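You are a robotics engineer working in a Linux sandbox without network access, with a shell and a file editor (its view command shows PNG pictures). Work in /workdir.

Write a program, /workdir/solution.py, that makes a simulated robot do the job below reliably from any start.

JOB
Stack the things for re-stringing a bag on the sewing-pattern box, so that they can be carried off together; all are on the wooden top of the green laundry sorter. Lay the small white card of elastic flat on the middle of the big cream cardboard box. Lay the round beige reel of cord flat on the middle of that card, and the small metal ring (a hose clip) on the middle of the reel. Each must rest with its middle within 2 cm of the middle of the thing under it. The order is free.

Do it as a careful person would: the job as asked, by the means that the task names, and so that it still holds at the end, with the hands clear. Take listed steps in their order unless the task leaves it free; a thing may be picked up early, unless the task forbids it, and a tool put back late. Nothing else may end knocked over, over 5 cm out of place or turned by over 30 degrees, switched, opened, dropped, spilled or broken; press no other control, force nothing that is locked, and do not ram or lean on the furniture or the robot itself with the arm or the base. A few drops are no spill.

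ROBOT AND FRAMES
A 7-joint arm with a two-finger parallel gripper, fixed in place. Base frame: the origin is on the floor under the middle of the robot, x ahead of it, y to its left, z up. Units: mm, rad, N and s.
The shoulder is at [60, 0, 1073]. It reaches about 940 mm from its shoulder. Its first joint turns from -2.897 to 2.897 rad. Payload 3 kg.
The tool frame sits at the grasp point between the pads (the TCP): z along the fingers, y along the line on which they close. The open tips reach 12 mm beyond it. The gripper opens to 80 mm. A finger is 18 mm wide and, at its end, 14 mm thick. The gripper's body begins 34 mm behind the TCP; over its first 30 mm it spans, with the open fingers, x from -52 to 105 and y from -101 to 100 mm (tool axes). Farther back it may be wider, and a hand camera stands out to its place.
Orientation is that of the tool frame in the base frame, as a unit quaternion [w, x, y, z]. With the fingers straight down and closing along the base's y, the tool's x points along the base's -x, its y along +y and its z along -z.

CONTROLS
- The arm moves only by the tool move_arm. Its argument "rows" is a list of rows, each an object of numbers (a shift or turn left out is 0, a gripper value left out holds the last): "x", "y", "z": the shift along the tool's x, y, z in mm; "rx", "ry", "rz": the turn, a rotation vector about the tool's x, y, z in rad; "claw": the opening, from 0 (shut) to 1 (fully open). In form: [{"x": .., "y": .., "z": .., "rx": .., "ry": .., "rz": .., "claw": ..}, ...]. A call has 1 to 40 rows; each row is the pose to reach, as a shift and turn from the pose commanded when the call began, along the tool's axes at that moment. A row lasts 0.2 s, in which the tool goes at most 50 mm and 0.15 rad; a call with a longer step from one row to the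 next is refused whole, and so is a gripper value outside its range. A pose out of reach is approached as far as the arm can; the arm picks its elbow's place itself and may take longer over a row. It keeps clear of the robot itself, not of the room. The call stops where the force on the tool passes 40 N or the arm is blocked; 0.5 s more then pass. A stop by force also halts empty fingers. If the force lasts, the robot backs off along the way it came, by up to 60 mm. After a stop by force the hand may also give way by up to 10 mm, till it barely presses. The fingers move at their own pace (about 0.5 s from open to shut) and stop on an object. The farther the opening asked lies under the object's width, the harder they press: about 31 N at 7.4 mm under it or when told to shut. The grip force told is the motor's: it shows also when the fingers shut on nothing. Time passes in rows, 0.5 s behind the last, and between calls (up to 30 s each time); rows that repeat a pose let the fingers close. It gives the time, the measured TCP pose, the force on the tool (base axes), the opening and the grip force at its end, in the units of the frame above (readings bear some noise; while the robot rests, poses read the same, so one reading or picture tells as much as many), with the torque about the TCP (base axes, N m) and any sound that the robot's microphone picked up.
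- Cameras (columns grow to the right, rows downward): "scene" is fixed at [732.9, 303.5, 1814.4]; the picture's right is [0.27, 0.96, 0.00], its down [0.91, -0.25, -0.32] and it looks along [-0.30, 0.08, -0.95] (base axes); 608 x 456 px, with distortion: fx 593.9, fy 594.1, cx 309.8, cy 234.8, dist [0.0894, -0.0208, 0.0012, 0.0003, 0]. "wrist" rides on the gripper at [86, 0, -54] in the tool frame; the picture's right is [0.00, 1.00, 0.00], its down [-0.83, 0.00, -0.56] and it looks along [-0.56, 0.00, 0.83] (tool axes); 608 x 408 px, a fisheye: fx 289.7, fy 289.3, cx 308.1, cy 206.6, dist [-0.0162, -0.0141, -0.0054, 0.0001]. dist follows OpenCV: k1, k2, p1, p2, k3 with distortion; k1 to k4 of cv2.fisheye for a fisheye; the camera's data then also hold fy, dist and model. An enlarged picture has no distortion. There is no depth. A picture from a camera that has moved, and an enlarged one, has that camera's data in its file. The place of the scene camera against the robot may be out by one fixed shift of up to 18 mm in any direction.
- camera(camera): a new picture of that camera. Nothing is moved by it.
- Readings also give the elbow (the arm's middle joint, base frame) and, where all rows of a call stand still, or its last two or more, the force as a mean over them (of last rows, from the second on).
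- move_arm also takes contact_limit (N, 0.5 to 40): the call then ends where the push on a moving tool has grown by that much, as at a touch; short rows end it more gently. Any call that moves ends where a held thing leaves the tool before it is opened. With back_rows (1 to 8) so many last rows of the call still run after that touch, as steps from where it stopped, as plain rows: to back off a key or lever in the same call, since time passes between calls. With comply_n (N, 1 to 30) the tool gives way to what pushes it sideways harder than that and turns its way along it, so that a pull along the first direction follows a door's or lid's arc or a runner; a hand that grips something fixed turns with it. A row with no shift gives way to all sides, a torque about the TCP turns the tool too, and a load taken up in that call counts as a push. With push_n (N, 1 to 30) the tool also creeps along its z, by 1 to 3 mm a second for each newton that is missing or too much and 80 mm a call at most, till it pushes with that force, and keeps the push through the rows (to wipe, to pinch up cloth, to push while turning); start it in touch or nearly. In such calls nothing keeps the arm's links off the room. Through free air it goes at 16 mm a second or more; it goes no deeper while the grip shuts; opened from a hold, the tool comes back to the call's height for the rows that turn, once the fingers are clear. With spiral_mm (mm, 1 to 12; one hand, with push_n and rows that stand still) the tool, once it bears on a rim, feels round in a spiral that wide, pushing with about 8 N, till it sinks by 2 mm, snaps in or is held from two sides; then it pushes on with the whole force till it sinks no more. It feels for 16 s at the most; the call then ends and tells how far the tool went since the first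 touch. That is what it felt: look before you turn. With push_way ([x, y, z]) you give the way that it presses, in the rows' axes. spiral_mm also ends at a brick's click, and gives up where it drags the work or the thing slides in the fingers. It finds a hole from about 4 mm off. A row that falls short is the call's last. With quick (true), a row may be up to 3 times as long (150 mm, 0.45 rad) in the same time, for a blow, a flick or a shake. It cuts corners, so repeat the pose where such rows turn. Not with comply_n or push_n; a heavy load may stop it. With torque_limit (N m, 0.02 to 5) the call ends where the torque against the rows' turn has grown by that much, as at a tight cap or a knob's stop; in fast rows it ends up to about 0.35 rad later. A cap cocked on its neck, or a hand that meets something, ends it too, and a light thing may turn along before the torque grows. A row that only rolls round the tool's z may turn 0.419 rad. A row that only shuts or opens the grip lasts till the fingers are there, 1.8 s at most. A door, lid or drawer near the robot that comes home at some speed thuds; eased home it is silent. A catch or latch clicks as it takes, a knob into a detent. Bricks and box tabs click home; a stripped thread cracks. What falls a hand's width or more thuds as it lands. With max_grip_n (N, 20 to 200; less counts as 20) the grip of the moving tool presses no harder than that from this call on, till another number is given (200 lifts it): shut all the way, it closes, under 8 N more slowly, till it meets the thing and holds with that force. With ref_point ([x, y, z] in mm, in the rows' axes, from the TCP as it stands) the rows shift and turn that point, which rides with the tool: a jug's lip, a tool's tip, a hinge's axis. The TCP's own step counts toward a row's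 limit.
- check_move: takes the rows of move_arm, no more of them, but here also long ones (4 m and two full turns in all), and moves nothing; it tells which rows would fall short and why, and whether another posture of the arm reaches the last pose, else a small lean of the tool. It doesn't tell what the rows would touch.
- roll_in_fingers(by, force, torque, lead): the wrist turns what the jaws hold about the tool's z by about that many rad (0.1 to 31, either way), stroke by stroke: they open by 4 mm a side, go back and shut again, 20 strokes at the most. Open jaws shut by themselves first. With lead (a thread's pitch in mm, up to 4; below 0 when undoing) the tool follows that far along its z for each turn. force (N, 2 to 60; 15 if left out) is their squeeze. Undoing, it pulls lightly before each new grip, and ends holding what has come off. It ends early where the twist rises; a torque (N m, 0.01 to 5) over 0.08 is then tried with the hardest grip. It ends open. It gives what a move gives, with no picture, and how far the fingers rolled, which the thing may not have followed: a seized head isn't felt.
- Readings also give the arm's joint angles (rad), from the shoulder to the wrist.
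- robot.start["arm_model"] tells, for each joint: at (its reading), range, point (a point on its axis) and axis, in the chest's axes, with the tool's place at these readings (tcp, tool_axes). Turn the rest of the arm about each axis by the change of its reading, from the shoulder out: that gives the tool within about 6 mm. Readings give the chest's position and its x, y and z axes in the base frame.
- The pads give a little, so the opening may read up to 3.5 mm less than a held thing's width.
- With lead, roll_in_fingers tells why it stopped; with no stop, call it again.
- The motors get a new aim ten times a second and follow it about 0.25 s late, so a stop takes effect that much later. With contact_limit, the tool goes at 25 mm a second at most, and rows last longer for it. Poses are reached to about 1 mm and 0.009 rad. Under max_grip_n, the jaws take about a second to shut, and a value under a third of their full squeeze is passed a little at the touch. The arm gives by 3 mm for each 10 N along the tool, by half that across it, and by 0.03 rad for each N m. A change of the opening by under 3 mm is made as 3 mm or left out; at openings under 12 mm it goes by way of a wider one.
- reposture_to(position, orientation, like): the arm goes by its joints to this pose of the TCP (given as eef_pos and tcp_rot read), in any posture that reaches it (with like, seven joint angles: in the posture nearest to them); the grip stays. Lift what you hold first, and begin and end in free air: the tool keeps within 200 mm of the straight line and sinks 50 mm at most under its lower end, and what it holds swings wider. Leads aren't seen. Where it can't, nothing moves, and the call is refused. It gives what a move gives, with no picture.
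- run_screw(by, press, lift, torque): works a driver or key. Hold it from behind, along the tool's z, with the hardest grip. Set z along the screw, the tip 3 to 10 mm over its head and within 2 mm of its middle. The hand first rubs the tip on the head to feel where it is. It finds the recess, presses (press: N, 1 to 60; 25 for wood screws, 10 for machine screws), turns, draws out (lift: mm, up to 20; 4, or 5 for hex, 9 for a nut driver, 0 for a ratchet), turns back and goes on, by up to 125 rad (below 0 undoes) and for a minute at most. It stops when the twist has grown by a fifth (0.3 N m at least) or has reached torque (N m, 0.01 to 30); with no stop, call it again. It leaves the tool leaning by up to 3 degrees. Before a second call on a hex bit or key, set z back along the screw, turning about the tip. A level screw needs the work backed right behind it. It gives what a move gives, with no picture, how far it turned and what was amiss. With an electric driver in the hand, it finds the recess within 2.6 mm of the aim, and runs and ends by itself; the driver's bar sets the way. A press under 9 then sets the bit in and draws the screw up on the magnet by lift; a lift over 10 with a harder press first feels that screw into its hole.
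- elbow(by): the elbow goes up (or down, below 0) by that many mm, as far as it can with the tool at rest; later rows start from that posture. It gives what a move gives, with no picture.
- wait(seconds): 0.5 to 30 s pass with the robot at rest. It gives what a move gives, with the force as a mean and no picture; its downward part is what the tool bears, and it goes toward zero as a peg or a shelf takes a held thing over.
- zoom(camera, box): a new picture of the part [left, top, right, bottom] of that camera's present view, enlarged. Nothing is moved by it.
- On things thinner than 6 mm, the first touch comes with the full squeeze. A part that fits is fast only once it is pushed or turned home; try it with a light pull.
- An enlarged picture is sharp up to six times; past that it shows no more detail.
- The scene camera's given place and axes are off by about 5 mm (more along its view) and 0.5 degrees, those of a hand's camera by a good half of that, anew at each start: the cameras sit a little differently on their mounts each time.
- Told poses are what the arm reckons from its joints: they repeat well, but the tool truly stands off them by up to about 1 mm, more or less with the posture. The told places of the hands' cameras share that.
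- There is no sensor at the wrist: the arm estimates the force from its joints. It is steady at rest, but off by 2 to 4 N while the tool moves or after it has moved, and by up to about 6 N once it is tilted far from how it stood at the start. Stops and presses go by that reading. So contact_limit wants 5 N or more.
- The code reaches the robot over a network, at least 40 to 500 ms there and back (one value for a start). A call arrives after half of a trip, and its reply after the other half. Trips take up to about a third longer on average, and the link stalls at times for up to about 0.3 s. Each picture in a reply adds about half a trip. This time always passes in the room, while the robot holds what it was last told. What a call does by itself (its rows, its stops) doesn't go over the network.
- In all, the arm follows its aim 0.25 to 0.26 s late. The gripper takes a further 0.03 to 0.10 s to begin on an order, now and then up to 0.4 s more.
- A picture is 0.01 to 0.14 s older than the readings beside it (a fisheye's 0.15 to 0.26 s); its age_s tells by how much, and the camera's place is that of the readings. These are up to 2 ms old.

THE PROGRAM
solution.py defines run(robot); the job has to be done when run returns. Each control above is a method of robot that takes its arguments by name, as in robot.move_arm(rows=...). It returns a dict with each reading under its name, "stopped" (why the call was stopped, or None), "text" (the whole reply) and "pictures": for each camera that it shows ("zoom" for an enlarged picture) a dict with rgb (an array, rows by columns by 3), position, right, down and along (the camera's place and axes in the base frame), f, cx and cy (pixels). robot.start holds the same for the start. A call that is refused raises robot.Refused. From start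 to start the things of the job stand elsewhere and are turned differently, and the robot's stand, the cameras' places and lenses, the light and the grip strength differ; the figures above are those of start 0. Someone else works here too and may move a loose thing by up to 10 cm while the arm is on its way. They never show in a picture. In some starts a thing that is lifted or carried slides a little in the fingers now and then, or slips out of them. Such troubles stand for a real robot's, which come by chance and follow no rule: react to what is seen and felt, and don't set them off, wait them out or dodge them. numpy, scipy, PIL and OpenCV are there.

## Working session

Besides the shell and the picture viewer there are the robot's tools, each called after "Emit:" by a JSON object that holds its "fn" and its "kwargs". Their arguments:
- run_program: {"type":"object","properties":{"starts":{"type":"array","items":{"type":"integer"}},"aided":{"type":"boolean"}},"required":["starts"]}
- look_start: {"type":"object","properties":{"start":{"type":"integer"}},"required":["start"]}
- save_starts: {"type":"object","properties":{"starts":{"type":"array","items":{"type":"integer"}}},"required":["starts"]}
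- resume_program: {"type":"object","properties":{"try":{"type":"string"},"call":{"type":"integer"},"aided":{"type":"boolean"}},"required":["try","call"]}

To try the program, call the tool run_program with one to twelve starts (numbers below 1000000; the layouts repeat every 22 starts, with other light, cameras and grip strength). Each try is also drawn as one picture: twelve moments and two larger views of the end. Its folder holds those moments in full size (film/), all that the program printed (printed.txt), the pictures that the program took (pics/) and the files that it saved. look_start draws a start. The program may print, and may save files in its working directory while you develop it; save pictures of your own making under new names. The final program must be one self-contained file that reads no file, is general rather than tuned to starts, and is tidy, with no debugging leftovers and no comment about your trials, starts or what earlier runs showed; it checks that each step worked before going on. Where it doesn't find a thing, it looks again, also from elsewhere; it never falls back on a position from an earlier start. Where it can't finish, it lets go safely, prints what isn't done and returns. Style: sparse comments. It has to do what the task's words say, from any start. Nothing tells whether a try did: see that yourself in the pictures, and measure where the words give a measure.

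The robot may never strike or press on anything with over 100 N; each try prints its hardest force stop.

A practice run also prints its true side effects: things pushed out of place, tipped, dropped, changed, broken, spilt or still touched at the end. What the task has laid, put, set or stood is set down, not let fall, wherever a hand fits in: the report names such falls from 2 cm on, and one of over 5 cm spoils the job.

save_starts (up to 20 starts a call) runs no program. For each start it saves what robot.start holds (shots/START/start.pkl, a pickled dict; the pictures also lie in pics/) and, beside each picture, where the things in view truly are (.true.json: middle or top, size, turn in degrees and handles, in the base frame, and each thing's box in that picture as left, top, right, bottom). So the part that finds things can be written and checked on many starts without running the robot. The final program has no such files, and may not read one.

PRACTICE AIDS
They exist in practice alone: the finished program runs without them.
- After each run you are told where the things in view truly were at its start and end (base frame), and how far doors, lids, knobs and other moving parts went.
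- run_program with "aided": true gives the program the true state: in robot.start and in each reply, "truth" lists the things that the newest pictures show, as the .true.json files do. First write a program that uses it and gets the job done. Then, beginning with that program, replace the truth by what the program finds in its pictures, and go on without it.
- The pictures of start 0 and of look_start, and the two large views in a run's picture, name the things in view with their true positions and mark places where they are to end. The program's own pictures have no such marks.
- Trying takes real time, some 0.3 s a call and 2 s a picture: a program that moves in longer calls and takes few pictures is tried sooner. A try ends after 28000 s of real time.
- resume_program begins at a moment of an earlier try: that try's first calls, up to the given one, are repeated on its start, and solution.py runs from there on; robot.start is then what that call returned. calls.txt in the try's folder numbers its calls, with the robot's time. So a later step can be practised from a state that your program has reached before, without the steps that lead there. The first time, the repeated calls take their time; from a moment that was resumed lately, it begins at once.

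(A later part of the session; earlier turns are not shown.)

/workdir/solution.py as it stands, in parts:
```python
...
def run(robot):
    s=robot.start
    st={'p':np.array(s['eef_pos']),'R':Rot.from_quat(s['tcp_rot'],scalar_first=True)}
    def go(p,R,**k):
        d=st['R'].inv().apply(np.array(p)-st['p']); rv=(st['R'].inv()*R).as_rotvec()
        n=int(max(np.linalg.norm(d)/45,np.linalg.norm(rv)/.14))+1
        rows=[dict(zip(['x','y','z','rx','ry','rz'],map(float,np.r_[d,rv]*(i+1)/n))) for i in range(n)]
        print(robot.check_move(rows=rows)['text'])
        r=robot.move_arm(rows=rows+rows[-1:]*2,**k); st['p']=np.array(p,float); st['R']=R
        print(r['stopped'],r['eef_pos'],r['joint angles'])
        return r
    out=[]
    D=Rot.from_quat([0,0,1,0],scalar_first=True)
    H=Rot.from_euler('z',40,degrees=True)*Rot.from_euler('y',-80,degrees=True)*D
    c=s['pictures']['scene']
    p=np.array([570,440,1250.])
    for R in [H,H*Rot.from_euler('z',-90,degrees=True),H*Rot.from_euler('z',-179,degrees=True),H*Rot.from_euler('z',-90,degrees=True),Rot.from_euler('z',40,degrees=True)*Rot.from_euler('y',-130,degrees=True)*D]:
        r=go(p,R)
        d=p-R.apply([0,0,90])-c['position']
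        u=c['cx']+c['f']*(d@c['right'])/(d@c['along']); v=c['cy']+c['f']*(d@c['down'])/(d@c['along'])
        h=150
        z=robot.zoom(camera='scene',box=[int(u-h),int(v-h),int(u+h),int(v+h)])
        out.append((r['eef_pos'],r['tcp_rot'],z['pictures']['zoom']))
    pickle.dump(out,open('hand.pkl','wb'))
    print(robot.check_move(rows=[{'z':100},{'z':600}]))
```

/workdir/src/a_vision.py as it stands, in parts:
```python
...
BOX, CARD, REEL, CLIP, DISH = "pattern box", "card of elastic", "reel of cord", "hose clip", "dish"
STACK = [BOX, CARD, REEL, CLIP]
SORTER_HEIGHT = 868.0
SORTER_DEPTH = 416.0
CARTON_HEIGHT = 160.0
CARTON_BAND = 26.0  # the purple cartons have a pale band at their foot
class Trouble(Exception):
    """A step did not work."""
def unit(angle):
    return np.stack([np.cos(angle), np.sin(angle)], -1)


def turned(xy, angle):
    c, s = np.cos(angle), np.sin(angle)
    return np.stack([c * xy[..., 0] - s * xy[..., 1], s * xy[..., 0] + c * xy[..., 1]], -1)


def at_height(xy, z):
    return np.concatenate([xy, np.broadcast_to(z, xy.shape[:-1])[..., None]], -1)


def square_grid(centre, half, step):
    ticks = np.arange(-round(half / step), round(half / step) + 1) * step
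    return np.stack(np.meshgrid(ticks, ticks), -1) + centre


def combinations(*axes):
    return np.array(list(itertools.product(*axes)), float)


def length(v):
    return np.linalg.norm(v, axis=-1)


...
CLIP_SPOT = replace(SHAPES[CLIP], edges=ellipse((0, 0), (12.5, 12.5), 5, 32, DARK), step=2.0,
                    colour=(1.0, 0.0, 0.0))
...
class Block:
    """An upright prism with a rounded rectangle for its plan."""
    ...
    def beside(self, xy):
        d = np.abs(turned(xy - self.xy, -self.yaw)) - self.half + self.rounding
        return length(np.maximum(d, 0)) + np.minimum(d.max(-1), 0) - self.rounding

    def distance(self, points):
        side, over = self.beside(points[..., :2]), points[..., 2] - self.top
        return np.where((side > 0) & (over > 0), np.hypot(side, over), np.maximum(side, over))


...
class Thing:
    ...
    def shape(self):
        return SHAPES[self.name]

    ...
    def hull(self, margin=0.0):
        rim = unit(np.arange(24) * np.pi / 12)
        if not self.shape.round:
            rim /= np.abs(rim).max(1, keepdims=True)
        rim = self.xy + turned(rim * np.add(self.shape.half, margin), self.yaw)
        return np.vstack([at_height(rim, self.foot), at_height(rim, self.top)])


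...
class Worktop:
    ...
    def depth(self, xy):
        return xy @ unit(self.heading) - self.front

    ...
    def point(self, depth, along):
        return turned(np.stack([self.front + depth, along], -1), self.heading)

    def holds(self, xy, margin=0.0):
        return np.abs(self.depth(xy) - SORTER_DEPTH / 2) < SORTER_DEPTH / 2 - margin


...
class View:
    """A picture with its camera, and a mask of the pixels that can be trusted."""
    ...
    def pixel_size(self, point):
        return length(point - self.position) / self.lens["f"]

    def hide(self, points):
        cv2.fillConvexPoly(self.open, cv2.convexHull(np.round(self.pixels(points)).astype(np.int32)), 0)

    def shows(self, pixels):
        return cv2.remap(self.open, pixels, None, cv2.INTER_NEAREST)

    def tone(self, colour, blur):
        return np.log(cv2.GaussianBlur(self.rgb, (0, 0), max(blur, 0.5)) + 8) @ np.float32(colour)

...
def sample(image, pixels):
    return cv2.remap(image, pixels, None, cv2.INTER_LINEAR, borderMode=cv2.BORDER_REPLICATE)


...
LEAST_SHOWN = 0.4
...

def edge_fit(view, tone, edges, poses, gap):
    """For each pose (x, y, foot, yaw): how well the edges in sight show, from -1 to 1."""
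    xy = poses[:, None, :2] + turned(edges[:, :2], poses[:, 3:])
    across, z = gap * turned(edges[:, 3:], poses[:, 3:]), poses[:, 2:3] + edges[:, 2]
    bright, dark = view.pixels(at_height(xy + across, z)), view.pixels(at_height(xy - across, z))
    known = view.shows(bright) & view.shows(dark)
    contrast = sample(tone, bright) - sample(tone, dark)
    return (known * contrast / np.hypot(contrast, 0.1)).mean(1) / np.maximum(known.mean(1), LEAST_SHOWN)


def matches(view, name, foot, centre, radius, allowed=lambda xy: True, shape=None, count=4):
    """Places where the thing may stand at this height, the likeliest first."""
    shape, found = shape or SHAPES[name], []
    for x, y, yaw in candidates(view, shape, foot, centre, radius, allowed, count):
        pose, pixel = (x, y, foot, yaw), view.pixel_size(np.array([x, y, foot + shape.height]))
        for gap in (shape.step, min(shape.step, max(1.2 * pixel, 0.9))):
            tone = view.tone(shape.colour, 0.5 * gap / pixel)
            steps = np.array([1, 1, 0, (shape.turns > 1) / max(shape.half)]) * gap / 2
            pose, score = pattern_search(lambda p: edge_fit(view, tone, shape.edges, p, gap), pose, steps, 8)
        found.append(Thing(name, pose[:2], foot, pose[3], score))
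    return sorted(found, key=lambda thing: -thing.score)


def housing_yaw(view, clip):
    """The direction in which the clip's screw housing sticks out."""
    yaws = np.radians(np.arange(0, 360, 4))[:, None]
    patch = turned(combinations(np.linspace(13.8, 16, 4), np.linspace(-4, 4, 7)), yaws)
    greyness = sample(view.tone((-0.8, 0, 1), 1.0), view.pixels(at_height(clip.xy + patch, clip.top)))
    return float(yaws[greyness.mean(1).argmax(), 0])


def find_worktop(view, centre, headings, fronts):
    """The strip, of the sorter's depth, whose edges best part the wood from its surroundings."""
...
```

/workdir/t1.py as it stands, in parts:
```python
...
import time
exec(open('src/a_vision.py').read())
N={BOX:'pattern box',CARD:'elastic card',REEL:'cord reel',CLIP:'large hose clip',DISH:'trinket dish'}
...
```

```bash
cd /workdir; python3 - <<'E'
s=open('src/a_vision.py').read()
a=s.index('def edge_fit');b=s.index('def matches')
s=s[:a]+'''def edge_fit(view, tone, edges, poses, gap):
    """For each pose (x, y, foot, yaw): how well the edges in sight show, from -1 to 1."""
    xy = poses[:, None, :2] + turned(edges[:, :2], poses[:, 3:])
    z = poses[:, 2:3] + edges[:, 2]
    ahead, left, behind, right = [
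        view.pixels(at_height(xy + gap * turned(edges[:, 3:], poses[:, 3:] + k * np.pi / 2), z)) for k in range(4)]
    known = view.shows(ahead) & view.shows(behind)
    across = sample(tone, ahead) - sample(tone, behind)
    along = sample(tone, left) - sample(tone, right)
    fit = across / np.sqrt(across ** 2 + 4 * along ** 2 + 0.1 ** 2)
    return (known * fit).mean(1) / np.maximum(known.mean(1), LEAST_SHOWN)


'''+s[b:]
s+='''

def find_cartons(views, worktop, centre):
    """Blocks for the tall purple cartons: places whose foot and top look purple in every view."""
    grid = square_grid(centre, 750, 3.0)
    possible, seen = worktop.holds(grid), False
    for view in views:
        purple = (view.tone((0.3, -1, 0.7), 1.2) > 0.25).astype(np.uint8)
        purple = cv2.morphologyEx(purple & view.open, cv2.MORPH_OPEN, np.ones((3, 3), np.uint8))
        purple = cv2.morphologyEx(purple, cv2.MORPH_CLOSE, np.ones((15, 15), np.uint8))
        for height in (CARTON_BAND, CARTON_HEIGHT / 2, CARTON_HEIGHT - 2):
            pixels = view.pixels(at_height(grid, SORTER_HEIGHT + height))
            hit = cv2.remap(purple, pixels, None, cv2.INTER_NEAREST) > 0
            seen = seen | hit
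            if height != CARTON_HEIGHT / 2:
                possible &= hit | (view.shows(pixels) == 0)
    taken = ndimage.binary_opening(possible & seen, np.ones((3, 3)))
    groups, count = ndimage.label(ndimage.binary_dilation(taken, iterations=8))
    blocks = []
    for group in range(1, count + 1):
        cells = grid[taken & (groups == group)].astype(np.float32)
        if len(cells) > 60:
            middle, size, degrees = cv2.minAreaRect(cells)
            blocks.append(Block(np.array(middle), np.radians(degrees), np.array(size) / 2 + 2,
                                SORTER_HEIGHT + CARTON_HEIGHT))
    return blocks
'''
open('src/a_vision.py','w').write(s)
E
cat > src/b_arm.py <<'E'


# ---------------------------------------------------------------- the arm

FULL_OPENING = 80.0
UPPER_ARM, FOREARM, FOREARM_BEND = 326.6, 392.8, 0.212
WRIST_BACK, WRIST_SIDE = 207.0, 88.0
EASY_STRETCH, MOST_STRETCH = 675.0, 708.0
ROLL_MARGIN = 0.3

# Boxes in the tool frame, as ranges of x, y and z.
HAND_BODY = [((-24, 24), (-103, 103), (-64, -33)), ((-31, 31), (-102, 104), (-126, -64))]
HAND_FITTINGS = [
    ((-53, -24), (-18, 18), (-82, -41)),
    ((70, 112), (-18, 18), (-85, -45)),
    ((24, 70), (-10, 10), (-100, -66)),
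    ((-85, 0), (-90, 0), (-155, -108)),
    ((-45, 45), (-45, 45), (-290, -126)),
]


def finger_boxes(opening):
    inner = opening / 2
    return [(x, sorted((side * (inner + near), side * (inner + far))), z) for side in (-1, 1)
            for x, near, far, z in (((-9, 9), 0, 15, (-5, 12)), ((-11, 11), 6, 27, (-34, -5)))]


def surface(boxes, spacing):
    points = []
    for box in boxes:
        lattice = combinations(*[np.linspace(a, b, int((b - a) / spacing) + 2) for a, b in box])
        points.append(lattice[(lattice[..., None] == np.array(box)).any((1, 2))])
    return np.vstack(points)


HAND_POINTS = surface(HAND_BODY + HAND_FITTINGS, 12)


def orientation(poses):
    poses = np.asarray(poses)
    return Rotation.from_euler("ZY", np.stack([poses[..., 3], np.pi - poses[..., 4]], -1))


def carried(poses, points):
    """Points of the tool frame in the base frame, for each pose."""
    return points @ orientation(poses).as_matrix().transpose(0, 2, 1) + poses[:, None, :3]


def raised(pose, by):
    return pose + np.array([0, 0, by, 0, 0])


def tip_depth(lean):
    return 12 * np.cos(lean) + 9 * np.abs(np.sin(lean))


def wrapped(angle, period=2 * np.pi):
    return (angle + period / 2) % period - period / 2


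def between(start, end, step, turn):
    count = int(max(length((end - start)[:3]) / step, length((end - start)[3:]) / turn)) + 1
    return np.linspace(start, end, count + 1)[1:]


class Arm:
    """The robot's controls in terms of hand poses, and a model of its reach."""

    def __init__(self, robot):
        self.robot = robot
        self.reading = robot.start
        model = robot.start["arm_model"]
        self.shoulder = np.add(robot.start["chest position"], model["point"][0])
        self.roll_range = np.add(model["range"][-1], (ROLL_MARGIN, -ROLL_MARGIN))

    @property
    def position(self):
        return np.array(self.reading["eef_pos"], float)

    @property
    def rotation(self):
        return Rotation.from_quat(np.roll(self.reading["tcp_rot"], -1))

    @property
    def opening(self):
        return self.reading["opening"]

    @property
    def pose(self):
        _, y, z = self.rotation.as_matrix().T
        rough = self.bearing(self.position) - self.reading["joint angles"][-1]
        heading = rough + wrapped(np.arctan2(-y[0], y[1]) - rough)
        return np.array([*self.position, heading, np.arctan2(z[:2] @ unit(heading), -z[2])])

    def bearing(self, points):
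        return np.arctan2(points[..., 1] - self.shoulder[1], points[..., 0] - self.shoulder[0])

    def unwound(self, xy, headings):
        """The same headings, by whole turns nearest to the middle of the last joint's range."""
        middle = self.bearing(xy) - self.roll_range.mean()
        return middle + wrapped(headings - middle)

    def posture(self, poses):
        """The wrist's and the elbow's places and the last joint's angle, with the elbow up."""
        x, y, z = orientation(poses).as_matrix().transpose(2, 0, 1)
        forward = at_height(unit(self.bearing(poses)), 0.0)
        for _ in range(5):
            side = forward - z * (forward * z).sum(1, keepdims=True)
            side /= length(side)[:, None]
            wrist = poses[:, :3] - WRIST_BACK * z - WRIST_SIDE * side
            span, outward = length(wrist - self.shoulder), unit(self.bearing(wrist))
            fold = np.arccos(np.clip((span ** 2 + FOREARM ** 2 - UPPER_ARM ** 2) / (2 * span * FOREARM), -1, 1))
            pitch = np.arcsin((wrist[:, 2] - self.shoulder[2]) / span) - fold
            forward = at_height(outward * np.cos(pitch - FOREARM_BEND)[:, None], np.sin(pitch - FOREARM_BEND))
        elbow = wrist - FOREARM * at_height(outward * np.cos(pitch)[:, None], np.sin(pitch))
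        rough = self.bearing(poses) - poses[:, 3]
        return wrist, elbow, rough + wrapped(np.arctan2((side * y).sum(1), -(side * x).sum(1)) - rough)

    def stretch(self, poses):
        """From shoulder to wrist; endless where the last joint cannot turn so far."""
        wrist, _, roll = self.posture(poses)
        turnable = (roll > self.roll_range[0]) & (roll < self.roll_range[1])
        return np.where(turnable, length(wrist - self.shoulder), np.inf)

    def rows(self, poses):
        back = self.rotation.inv()
        steps = np.hstack([back.apply(poses[:, :3] - self.position), (back * orientation(poses)).as_rotvec()])
        return [dict(zip(("x", "y", "z", "rx", "ry", "rz"), step.tolist())) for step in steps]

    def follow(self, poses, **limits):
        """Returns why the arm stopped early, or None."""
        for part in np.array_split(poses, len(poses) // 25 + 1):
            self.reading = self.robot.move_arm(rows=self.rows(np.vstack([part, part[-1]])), **limits)
            if self.reading["stopped"]:
                break
        return self.reading["stopped"]

    def move(self, goal, step=40.0, turn=0.12, **limits):
        return self.follow(between(self.pose, goal, step, turn), **limits)

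    def set_opening(self, opening, **limits):
        rows = [{"claw": float(np.clip(opening / FULL_OPENING, 0, 1))}] * 3
        self.reading = self.robot.move_arm(rows=rows, **limits)
E
cat > src/c_job.py <<'E'


# ---------------------------------------------------------------- what is known of the room

class World:
    """The latest known places of the things, kept up to date from pictures."""

    def __init__(self):
        self.things = {}
        self.worktop = None
        self.cartons = []

    def riders(self, name):
        """The things that rest on this one, directly or not."""
        base = self.things.get(name)
        return [t for t in self.things.values()
                if base and t.foot >= base.top - 1 and base.block.beside(t.xy) < 5]

    def supports(self, name):
        lower = STACK[:STACK.index(name)] if name in STACK else []
        return [self.things[n] for n in lower if n in self.things]

    def resting_height(self, name, xy):
        height = np.where(self.worktop.holds(xy, -15), SORTER_HEIGHT, 0.0)
        for support in self.supports(name):
            height = np.maximum(height, support.top * (support.block.beside(xy) < 0))
        return height

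    def search(self, view, name, centre, radius, shape=None):
        """Matches on the worktop and on whatever the thing could lie on, the likeliest first."""
        clutter = self.cartons + [t.block for t in self.things.values() if t.name == DISH != name]

        def allowed(foot):
            return lambda xy: np.all([self.resting_height(name, xy) == foot]
                                     + [block.beside(xy) > 0 for block in clutter], 0)

        levels = np.unique(self.resting_height(name, square_grid(centre, radius, 8.0)))
        found = [thing for foot in levels[levels > 0]
                 for thing in matches(view, name, foot, centre, radius, allowed(foot), shape)]
        return sorted(found, key=lambda thing: -thing.score)

    def refind(self, view, name, radius, centre=None):
        """Look for a thing round its last place; note and return it if it shows."""
        old, riders = self.things.get(name), self.riders(name)
        trusted = view.open.copy()
        for rider in riders:
            view.hide(rider.hull(2))
        found = self.search(view, name, old.xy if centre is None else centre, radius)
        view.open = trusted
        if not found or found[0].score < found[0].shape.enough:
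            return None
        new = self.things[name] = found[0]
        for rider in riders:
            turn = wrapped(new.yaw - old.yaw, np.pi)
            self.things[rider.name] = replace(rider, xy=new.xy + turned(rider.xy - old.xy, turn),
                                              yaw=rider.yaw + turn, foot=rider.foot + new.foot - old.foot)
        if name == CLIP:
            new.yaw = housing_yaw(view, new)
        return new

    def obstacles(self, without):
        wall = Block(self.worktop.point(SORTER_DEPTH + 505.0, 0.0), self.worktop.heading, (500, 5000), 5000)
        return [wall] + self.cartons + [t.block for t in self.things.values() if t.name != without]


# ---------------------------------------------------------------- planning

TIP_GAP = 1.5
HOVER = 65.0
SET_DOWN_HOVER = 35.0
LEAST_CLEARANCE, AMPLE_CLEARANCE = 7.0, 28.0
LEANS = np.radians(np.arange(-45, 30, 5))
SAFE_HEIGHT = SORTER_HEIGHT + CARTON_HEIGHT + 45


def approach_opening(thing):
    return min(FULL_OPENING, 2 * thing.shape.half[0] + 24)


@dataclass
class Hold:
    """A thing as it lay, and the pose in which the hand took it."""
    thing: Thing
    grasp: np.ndarray

    def at(self, pose):
        turn = pose[3] - self.grasp[3]
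        return replace(self.thing, xy=pose[:2] + turned(self.thing.xy - self.grasp[:2], turn),
                       foot=self.thing.foot + pose[2] - self.grasp[2], yaw=self.thing.yaw + turn)

    def poses_to_set(self, xy, foot, headings):
        tcp = xy - turned(self.thing.xy - self.grasp[:2], headings - self.grasp[3])
        return np.column_stack([at_height(tcp, foot + self.grasp[2] - self.thing.foot), headings,
                                np.full(len(headings), self.grasp[4])])

    @property
    def points(self):
        return orientation(self.grasp).inv().apply(self.thing.hull() - self.grasp[:3])


class Planner:
    """Chooses poses and paths that are in reach and clear of the room."""

    def __init__(self, arm, world):
        self.arm, self.world = arm, world

    def clearance(self, poses, opening, without=None, level=0.0, load=None):
        """Least distance to anything; the fingers may come near what is no higher than the level."""
        blocks = self.world.obstacles(without)
        wrist, elbow, _ = self.arm.posture(poses)
        forearm = np.linspace(wrist, elbow, 6, axis=1)
        hand = carried(poses, HAND_POINTS)
        tips = surface(finger_boxes(opening), 9)
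        tips = carried(poses, tips if load is None else np.vstack([tips, load]))
        gaps = [hand[..., 2].min(1) - SORTER_HEIGHT]
        for block in blocks:
            gaps += [block.distance(hand).min(1), block.distance(forearm).min(1) - 70]
            if block.top > level + 1:
                gaps.append(block.distance(tips).min(1) + 3)
        return np.min(gaps, 0)

    def cost(self, poses, hover, opening, without, level):
        """How awkward it is to come down to each pose; endless where it cannot be done."""
        stretch = np.maximum(self.arm.stretch(poses), self.arm.stretch(raised(poses, hover)))
        cost = np.full(len(poses), np.inf)
        near = stretch < MOST_STRETCH
        if near.any():
            clearance = self.clearance(poses[near], opening, without, level)
            cost[near] = (np.where(clearance < LEAST_CLEARANCE, np.inf, 0)
                          + (np.maximum(AMPLE_CLEARANCE - clearance, 0) / 9) ** 2
                          + (np.maximum(stretch[near] - EASY_STRETCH, 0) / 20) ** 2)
        return cost

    def set_down(self, hold, xy, foot, heading):
        """The best pose to set the held thing down there, and its cost."""
        headings = self.arm.unwound(xy, heading + np.radians(np.arange(0, 360, 15)))
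        poses = hold.poses_to_set(xy, foot, headings)
        cost = self.cost(poses, SET_DOWN_HOVER, approach_opening(hold.thing), hold.thing.name, foot)
        cost += 0.2 * np.abs(headings - heading)
        return poses[cost.argmin()], cost.min()

    def grasps(self, thing):
        if thing.shape.round:
            headings, shifts = self.arm.pose[3] + np.radians(np.arange(0, 360, 15)), [0]
        else:
            headings, shifts = thing.yaw + np.array([0, np.pi]), [0, -7, 7, -14, 14]
        if thing.name == CLIP:  # keep the pads off the screw housing
            headings = headings[np.abs(wrapped(headings - thing.yaw, np.pi)) < np.radians(35)]
        heading, lean, shift = combinations(self.arm.unwound(thing.xy, headings), LEANS, shifts).T
        xy = thing.xy + shift[:, None] * unit(heading)
        return np.column_stack([xy, thing.foot + TIP_GAP + tip_depth(lean), heading, lean])

    def grasp(self, thing, xy, foot):
        """The best pose to take the thing in so that it can be set down there, or None."""
        poses = self.grasps(thing)
        cost = (self.cost(poses, HOVER, approach_opening(thing), thing.name, thing.foot)
                + (poses[:, 4] / 0.35) ** 2 + (length(poses[:, :2] - thing.xy) / 9) ** 2
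                + 0.25 * np.abs(poses[:, 3:] - self.arm.pose[3:]).sum(1))
        best, least = None, np.inf
        for lean in sorted(LEANS, key=abs):
            i = np.where(poses[:, 4] == lean, cost, np.inf).argmin()
            if poses[i, 4] == lean and cost[i] < least:
                total = cost[i] + self.set_down(Hold(thing, poses[i]), xy, foot, poses[i, 3])[1]
                if total < least:
                    best, least = poses[i], total
        return best

    def overlook(self, xy, turn=0.0):
        """A pose above everything from which the wrist camera sees this place well."""
        heading = self.arm.bearing(xy) + turn
        back, aside = combinations(np.arange(0, 300, 20), np.arange(0, 160, 20)).T
        places = xy - back[:, None] * unit(self.arm.bearing(xy)) - aside[:, None] * unit(self.world.worktop.heading)
        poses = np.array([(*place, SAFE_HEIGHT, heading, 0.0) for place in places])
        fine = ((self.arm.stretch(poses) < EASY_STRETCH + 20)
                & (self.world.worktop.depth(places) < SORTER_DEPTH - 135))
        return poses[np.where(fine, length(places - xy), 1e4 - back - aside).argmin()]

    def routes(self, start, goal):
        yield [goal]
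        worktop, lowest = self.world.worktop, max(start[2], goal[2])
        for z in np.arange(lowest, max(SAFE_HEIGHT + 25, lowest + 1), 25):
            for pull in (0, 50, 100, 160):
                corners = []
                for pose in (start, goal):
                    back = np.clip(worktop.depth(pose[:2]) - 110, 0, pull)
                    corners.append(np.array([*(pose[:2] - back * unit(worktop.heading)), z, *pose[3:]]))
                first, last = corners
                yield [first, last, goal]
                yield [first, np.r_[first[:3], last[3:]], last, goal]
                yield [raised(start, z - start[2]), np.r_[last[:3], first[3:]], last, goal]

    def route(self, goal, hold):
        """Corners of the lowest way to the goal that keeps clear of everything."""
        start = self.arm.pose
        extras = {"without": hold.thing.name, "load": hold.points} if hold else {}
        ends = np.array([start, goal])
        wanted = min(self.clearance(ends, self.arm.opening, **extras).min() - 2, 20)
        reach = max(self.arm.stretch(ends).max() + 1, MOST_STRETCH)
        best, widest = None, min(wanted, 3)
        for corners in self.routes(start, goal):
            poses = np.vstack([between(a, b, 15, 0.12) for a, b in zip([start] + corners, corners)])
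            if self.arm.stretch(poses).max() > reach:
                continue
            clearance = self.clearance(poses, self.arm.opening, **extras).min()
            if clearance >= wanted:
                return corners
            if clearance > widest:
                best, widest = corners, clearance
        if best is None:
            raise Trouble("there is no clear way for the hand")
        return best


# ---------------------------------------------------------------- the job

WELL_CENTRED = 10.0
GRIP_FORCE = 20.0
TOUCH_FORCE = 8.0


class Job:
    def __init__(self, robot):
        self.robot = robot
        self.arm = Arm(robot)
        self.world = World()
        self.planner = Planner(self.arm, self.world)
        self.things = self.world.things
        self.overviews = []
        self.hold = None
        self.laid = set()

    def wrist_view(self, picture=None):
        view = View(picture or self.robot.camera(camera="wrist")["pictures"]["wrist"])
        for box in finger_boxes(self.arm.opening) + HAND_BODY:
            grown = [(a - 3, b + 3) for a, b in box]
            view.hide(self.arm.rotation.apply(surface([grown], 20)) + self.arm.position)
        if self.hold:
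            view.hide(self.hold.at(self.arm.pose).hull(4))
        return view

    def enlarged(self, camera, view, thing, radius):
        middle = at_height(thing.xy, thing.top)
        size = np.array(view.open.shape[::-1])
        half = np.clip(radius / view.pixel_size(middle), size[0] / 12, size[1] / 2)
        centre = np.clip(view.pixels(middle), half, size - half)
        box = [int(v) for v in (*(centre - half), *(centre + half))]
        return self.robot.zoom(camera=camera, box=box)["pictures"]["zoom"]

    def survey(self, picture):
        view = View(picture)
        aim = (view.position + view.axes[2] * (SORTER_HEIGHT - view.position[2]) / view.axes[2, 2])[:2]
        box = self.things[BOX] = matches(view, BOX, SORTER_HEIGHT, aim, 650)[0]
        headings = self.arm.bearing(box.xy) + np.radians(np.arange(-80, 80, 0.5))
        self.world.worktop = find_worktop(view, box.xy, headings, np.arange(-SORTER_DEPTH, 0))
        self.world.cartons = find_cartons([view], self.world.worktop, box.xy)
        for name in (DISH, CARD, REEL):
            self.world.refind(view, name, 650, aim)
        for spot in self.world.search(view, CLIP, aim, 650, CLIP_SPOT)[:4]:
            if self.world.refind(View(self.enlarged("scene", view, spot, 50)), CLIP, 20, spot.xy):
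                break

    def look_at(self, name, view=None):
        view = view or self.wrist_view()
        if name != CLIP:
            return self.world.refind(view, name, 130)
        last = self.things[CLIP]
        for spot in [last] + self.world.search(view, CLIP, last.xy, 130, CLIP_SPOT)[:3]:
            close = self.wrist_view(self.enlarged("wrist", view, spot, 55))
            if self.world.refind(close, CLIP, 35, spot.xy):
                return self.things[CLIP]
        return None

    def overlook(self, name):
        self.travel(self.planner.overlook(self.things[name].xy))
        view = self.wrist_view()
        centre, top = self.things[name].xy, self.world.worktop
        self.world.worktop = find_worktop(view, centre, top.heading + np.radians(np.arange(-1, 1.1, 0.25)),
                                          np.arange(-30, 30) - top.depth(centre)) or top
        for other in (BOX, CARD, REEL, DISH):
            if other != name and other in self.things and length(self.things[other].xy - centre) < 300:
                self.look_at(other, view)
        found = self.look_at(name, view)
        view.hide(self.things[BOX].hull(4))
        self.overviews = self.overviews[-2:] + [view]
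        self.world.cartons = find_cartons(self.overviews, self.world.worktop, centre)
        return found

    def travel(self, goal):
        for corner in self.planner.route(goal, self.hold):
            if np.abs((corner - self.arm.pose) / (2, 2, 2, 0.02, 0.02)).max() > 1:
                stopped = self.arm.move(corner, 25.0 if self.hold else 40.0)
                self.check_hold()
                if stopped:
                    raise Trouble(f"the arm stopped on its way: {stopped}")

    def check_hold(self):
        if self.hold and abs(self.arm.opening + 1 - 2 * self.hold.thing.shape.half[0]) > 8:
            lost, self.hold = self.hold.at(self.arm.pose), None
            self.things[lost.name] = replace(lost, foot=SORTER_HEIGHT)
            raise Trouble(f"the {lost.name} is not in the fingers")

    def pick(self, name, under):
        self.laid.discard(name)
        self.arm.set_opening(approach_opening(self.things[name]))
        for looks in range(5):
            thing, target = self.things[name], self.things[under]
            grasp = self.planner.grasp(thing, target.xy, target.top)
            if grasp is None:
                raise Trouble(f"the hand does not fit round the {name}")
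            if looks and np.abs((raised(grasp, HOVER) - self.arm.pose) / (15, 15, 15, 0.2, 0.2)).max() < 1:
                break
            self.travel(raised(grasp, HOVER))
            if not self.look_at(name):
                raise Trouble(f"the {name} is no longer where it was")
        self.arm.move(raised(grasp, 30), 15)
        stopped = self.arm.move(grasp, 4, contact_limit=TOUCH_FORCE)
        if stopped and self.arm.position[2] > grasp[2] + 3:
            raise Trouble(f"the hand met something above the {name}")
        self.arm.set_opening(0, max_grip_n=GRIP_FORCE)
        self.hold = Hold(thing, self.arm.pose)
        self.check_hold()
        self.arm.move(raised(grasp, 25), 8)
        self.check_hold()

    def place(self, name, under):
        for looks in range(5):
            target = self.things[under]
            pose, cost = self.planner.set_down(self.hold, target.xy, target.top, self.arm.pose[3])
            above = raised(pose, SET_DOWN_HOVER)
            if looks and np.abs((above - self.arm.pose) / (15, 15, 15, 0.2, 0.2)).max() < 1:
                break
            self.travel(above)
            view = self.wrist_view()
            for lower in STACK[:STACK.index(name)]:
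                self.look_at(lower, view)
        self.arm.move(raised(pose, 14), 8)
        self.check_hold()
        self.arm.move(raised(pose, -1), 1.5, contact_limit=TOUCH_FORCE)
        self.check_hold()
        self.things[name] = replace(self.hold.at(self.arm.pose), foot=target.top)
        self.hold = None
        self.arm.set_opening(approach_opening(self.things[name]))
        self.laid.add(name)
        self.arm.move(raised(self.arm.pose, 45), 15)

    def stack(self):
        self.survey(self.robot.start["pictures"]["scene"])
        self.overlook(BOX)
        for under, name in zip(STACK, STACK[1:]):
            for _ in range(4):
                try:
                    self.overlook(name)
                    self.pick(name, under)
                    self.place(name, under)
                    self.overlook(name)
                    break
                except Trouble as trouble:
                    print("TROUBLE", trouble)
                    self.arm.move(raised(self.arm.pose, 30), 15)
                    self.arm.set_opening(FULL_OPENING)


def run(robot):
    Job(robot).stack()
E
cat > src/z_debug.py <<'E'


# ---- development only
import pickle, time, copy
_N={BOX:'pattern box',CARD:'elastic card',REEL:'cord reel',CLIP:'large hose clip',DISH:'trinket dish'}
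_T={}; _LOG=[]; _PUR={}; _J=[]; _PICS=[]
np.set_printoptions(precision=1,suppress=True,linewidth=200)
class _Spy:
    def __init__(s,r):
        s.r=r; s.start=r.start; s.n=0; s.note(r.start)
    def note(s,o):
        for t in o.get('truth',[]):
            if t['name']=='colour catcher box': _PUR[tuple(t['centre'])]=t
            if t['name'] in _T and t['name'] in _N.values() and not (_J and _J[0].hold) and np.abs(np.subtract(t['centre'],_T[t['name']]['centre'])).max()>8: print('   truth moved',t['name'],_T[t['name']]['centre'],t['centre'],t['yaw'],t['tilt'])
            _T[t['name']]=t
        for k,p in o.get('pictures',{}).items(): p['file']=f'{s.n:03d}_{k}'
    def __getattr__(s,k):
        def f(**a):
            o=getattr(s.r,k)(**a); s.n+=1; s.note(o); j=_J[0]
            if k=='move_arm':
                j.arm.reading=o; p=j.arm.pose
                print(f" {s.n} t{o['time']} mv{len(a['rows'])}",np.r_[p[:3],np.degrees(p[3:])],'F',o['ft_force'],'op',o['opening'],o['gripper_force'],'q4,7',o['joint angles'][3],o['joint angles'][6],'model',j.arm.stretch(p[None]).round(),round(j.arm.posture(p[None])[2][0],2),o['stopped'] or '',[l for l in o['text'].split('\n') if 'sound' in l or 'heard' in l] or '')
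            elif k in('camera','zoom'):
                _PICS.append(dict(file=list(o['pictures'].values())[0]['file'],cam=a['camera'],reading={q:v for q,v in j.arm.reading.items() if q in('eef_pos','tcp_rot','opening','joint angles')},truth=copy.deepcopy(_T),hold=j.hold and vars(j.hold.at(j.arm.pose))))
                if j.hold and _N[j.hold.thing.name] in _T:
                    t=_T[_N[j.hold.thing.name]]; h=j.hold.at(j.arm.pose)
                    print('   held true-model',turned(t['centre'][:2]-h.xy,-j.arm.pose[3]),round(t['foot_top_z'][0]-h.foot,1),'tilt',t['tilt'])
            return o
        return f
_refind=World.refind
def _rf(s,view,name,radius,centre=None):
    rec=dict(file=view.lens.get('file'),open=np.packbits(view.open),name=name,radius=radius,centre=centre,position=view.position.copy(),axes=view.axes.copy(),things={k:dict(vars(v)) for k,v in s.things.items()},worktop=dict(vars(s.worktop)),cartons=[dict(vars(b)) for b in s.cartons],truth=copy.deepcopy(_T))
    _LOG.append(rec)
    r=_refind(s,view,name,radius,centre); t=_T.get(_N[name])
    m=f"   see {rec['file']} {name[:4]} "
    if r:
        m+=f"{r.xy} foot {r.foot:.0f} score {r.score:.2f}"
        if t: m+=f" ERR {r.xy-t['centre'][:2]} dz {r.foot-t['foot_top_z'][0]:.0f} dyaw {0 if name in (REEL,DISH) else wrapped(np.degrees(r.yaw)-t['yaw'],180):.0f}"
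    else: m+='NOT FOUND'
    print(m)
    if OVERRIDE and t:
        r=s.things[name]=Thing(name,np.array(t['centre'][:2]),t['foot_top_z'][0],np.radians(t['yaw']),1.)
    return r
World.refind=_rf
_fc=find_cartons
def find_cartons(views,worktop,centre):
    b=_fc(views,worktop,centre)
    m=f'   top {np.degrees(worktop.heading):.1f} {worktop.front:.0f} cartons '+' '.join(f'{x.xy}{x.half}' for x in b)
    if _PUR and b:
        c=np.vstack([t['centre'][:2]+turned(combinations([-55,55],[-20,20]),np.radians(t['yaw'])) for t in _PUR.values()])
        tb=[Block(np.array(t['centre'][:2]),np.radians(t['yaw']),(55,20),0) for t in _PUR.values()]
        m+=f' dist {min(x.beside(centre) for x in b):.0f} true {min(x.beside(centre) for x in tb):.0f} stickout {np.min([x.beside(c) for x in b],0).max():.0f}'
    print(m); return b
_ji=Job.__init__
def _init(s,r):
    _J.append(s); s.hold=None; _ji(s,r)
Job.__init__=_init
_run=run
def run(robot):
    import io,contextlib,traceback
    buf=io.StringIO()
    with contextlib.redirect_stdout(buf):
        try: _run(_Spy(robot))
        except Exception: print(traceback.format_exc().replace('\n ','\n.'))
    open('log.txt','w').write(buf.getvalue())
    pickle.dump((_LOG,_PICS),open('log.pkl','wb'))
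    print('\n'.join(l[:150] for l in buf.getvalue().split('\n') if l and l[0]!=' '))
E
cat > build.sh <<'E'
#!/bin/bash
cd /workdir
cat src/a_vision.py src/b_arm.py src/c_job.py > main.py
case $1 in
 final) cp main.py solution.py;;
 truth) (cat main.py; echo "OVERRIDE=True"; cat src/z_debug.py $2) > solution.py;;
 *) (cat main.py; echo "OVERRIDE=False"; cat src/z_debug.py $2) > solution.py;;
esac
python3 -c "import solution"
E
chmod +x build.sh; ./build.sh truth
```

```text
(no output)
```

Emit:
{"fn": "run_program", "kwargs": {"starts": [0,3], "aided": true}}

```text
start 0: the program ran to its end; ended at 174 s after 83 calls; force stops 0; side effects: none; picture: runs/004_start0/film.png
truly, at the start (base frame, mm): elastic card middle [583.0, 233.0, 873.0], turned 45.0 degrees; pattern box middle [457.0, 445.0, 903.0], turned -146.0 degrees; cord reel middle [493.0, 665.0, 878.0], turned 22.0 degrees; large hose clip middle [683.0, 228.0, 872.0], turned 28.0 degrees
truly, at the end (base frame, mm): elastic card middle [604.0, 293.0, 873.0], turned 40.0 degrees; pattern box middle [457.0, 445.0, 903.0], turned -146.0 degrees; cord reel middle [605.0, 293.0, 888.0], turned -54.0 degrees; large hose clip middle [605.0, 293.0, 902.0], turned 28.0 degrees; colour catcher box middle [836.0, 257.0, 948.0], turned -45.0 degrees; colour catcher box middle [877.0, 296.0, 948.0], turned -43.0 degrees; sorter middle drawer middle [583.0, 371.0, 751.0], slid to 0.0 (shut 0.0, open 257.0); colour catcher box middle [930.0, 169.0, 948.0], turned -42.0 degrees; colour catcher box middle [970.0, 205.0, 948.0], turned -47.0 degrees; sorter right drawer middle [848.0, 107.0, 751.0], slid to 0.0 (shut 0.0, open 257.0)
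truly, parts that move: sorter middle drawer slides from 0 (shut) to 257 (open) mm: 0 at the start, 0 to 0 on the way, 0 at the end; sorter left drawer slides from 0 (shut) to 257 (open) mm: 0 at the start, 0 to 0 on the way, 0 at the end; sorter right drawer slides from 0 (shut) to 257 (open) mm: 0 at the start, 0 to 0 on the way, 0 at the end
TROUBLE the hand met something above the card of elastic
TROUBLE the hand met something above the card of elastic
TROUBLE the hand met something above the card of elastic
TROUBLE the hand met something above the card of elastic

start 3: the program ran to its end; ended at 141 s after 70 calls; force stops 0; side effects: none; picture: runs/004_start3/film.png
truly, at the start (base frame, mm): elastic card middle [576.0, 301.0, 873.0], turned 45.0 degrees; pattern box middle [508.0, 639.0, 903.0], turned 96.0 degrees; cord reel middle [334.0, 494.0, 878.0], turned -133.0 degrees; large hose clip middle [762.0, 486.0, 872.0], turned 82.0 degrees
truly, at the end (base frame, mm): elastic card middle [506.0, 640.0, 943.0], turned 45.0 degrees; pattern box middle [508.0, 639.0, 903.0], turned 96.0 degrees; cord reel middle [506.0, 639.0, 958.0], turned -133.0 degrees; large hose clip middle [507.0, 640.0, 972.0], turned 71.0 degrees; coin middle [297.0, 737.0, 877.0], turned 155.0 degrees; door key middle [275.0, 743.0, 880.0], turned 105.0 degrees; trinket dish middle [275.0, 743.0, 880.0], turned 75.0 degrees; coin middle [258.0, 727.0, 877.0], turned 75.0 degrees; coin middle [264.0, 763.0, 879.0], turned 114.0 degrees; sorter left drawer middle [319.0, 636.0, 751.0], slid to 0.0 (shut 0.0, open 257.0)
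truly, parts that move: sorter left drawer slides from 0 (shut) to 257 (open) mm: 0 at the start, 0 to 0 on the way, 0 at the end; sorter middle drawer slides from 0 (shut) to 257 (open) mm: 0 at the start, 0 to 0 on the way, 0 at the end; sorter right drawer slides from 0 (shut) to 257 (open) mm: 0 at the start, 0 to 0 on the way, 0 at the end
TROUBLE the hand met something above the card of elastic
```

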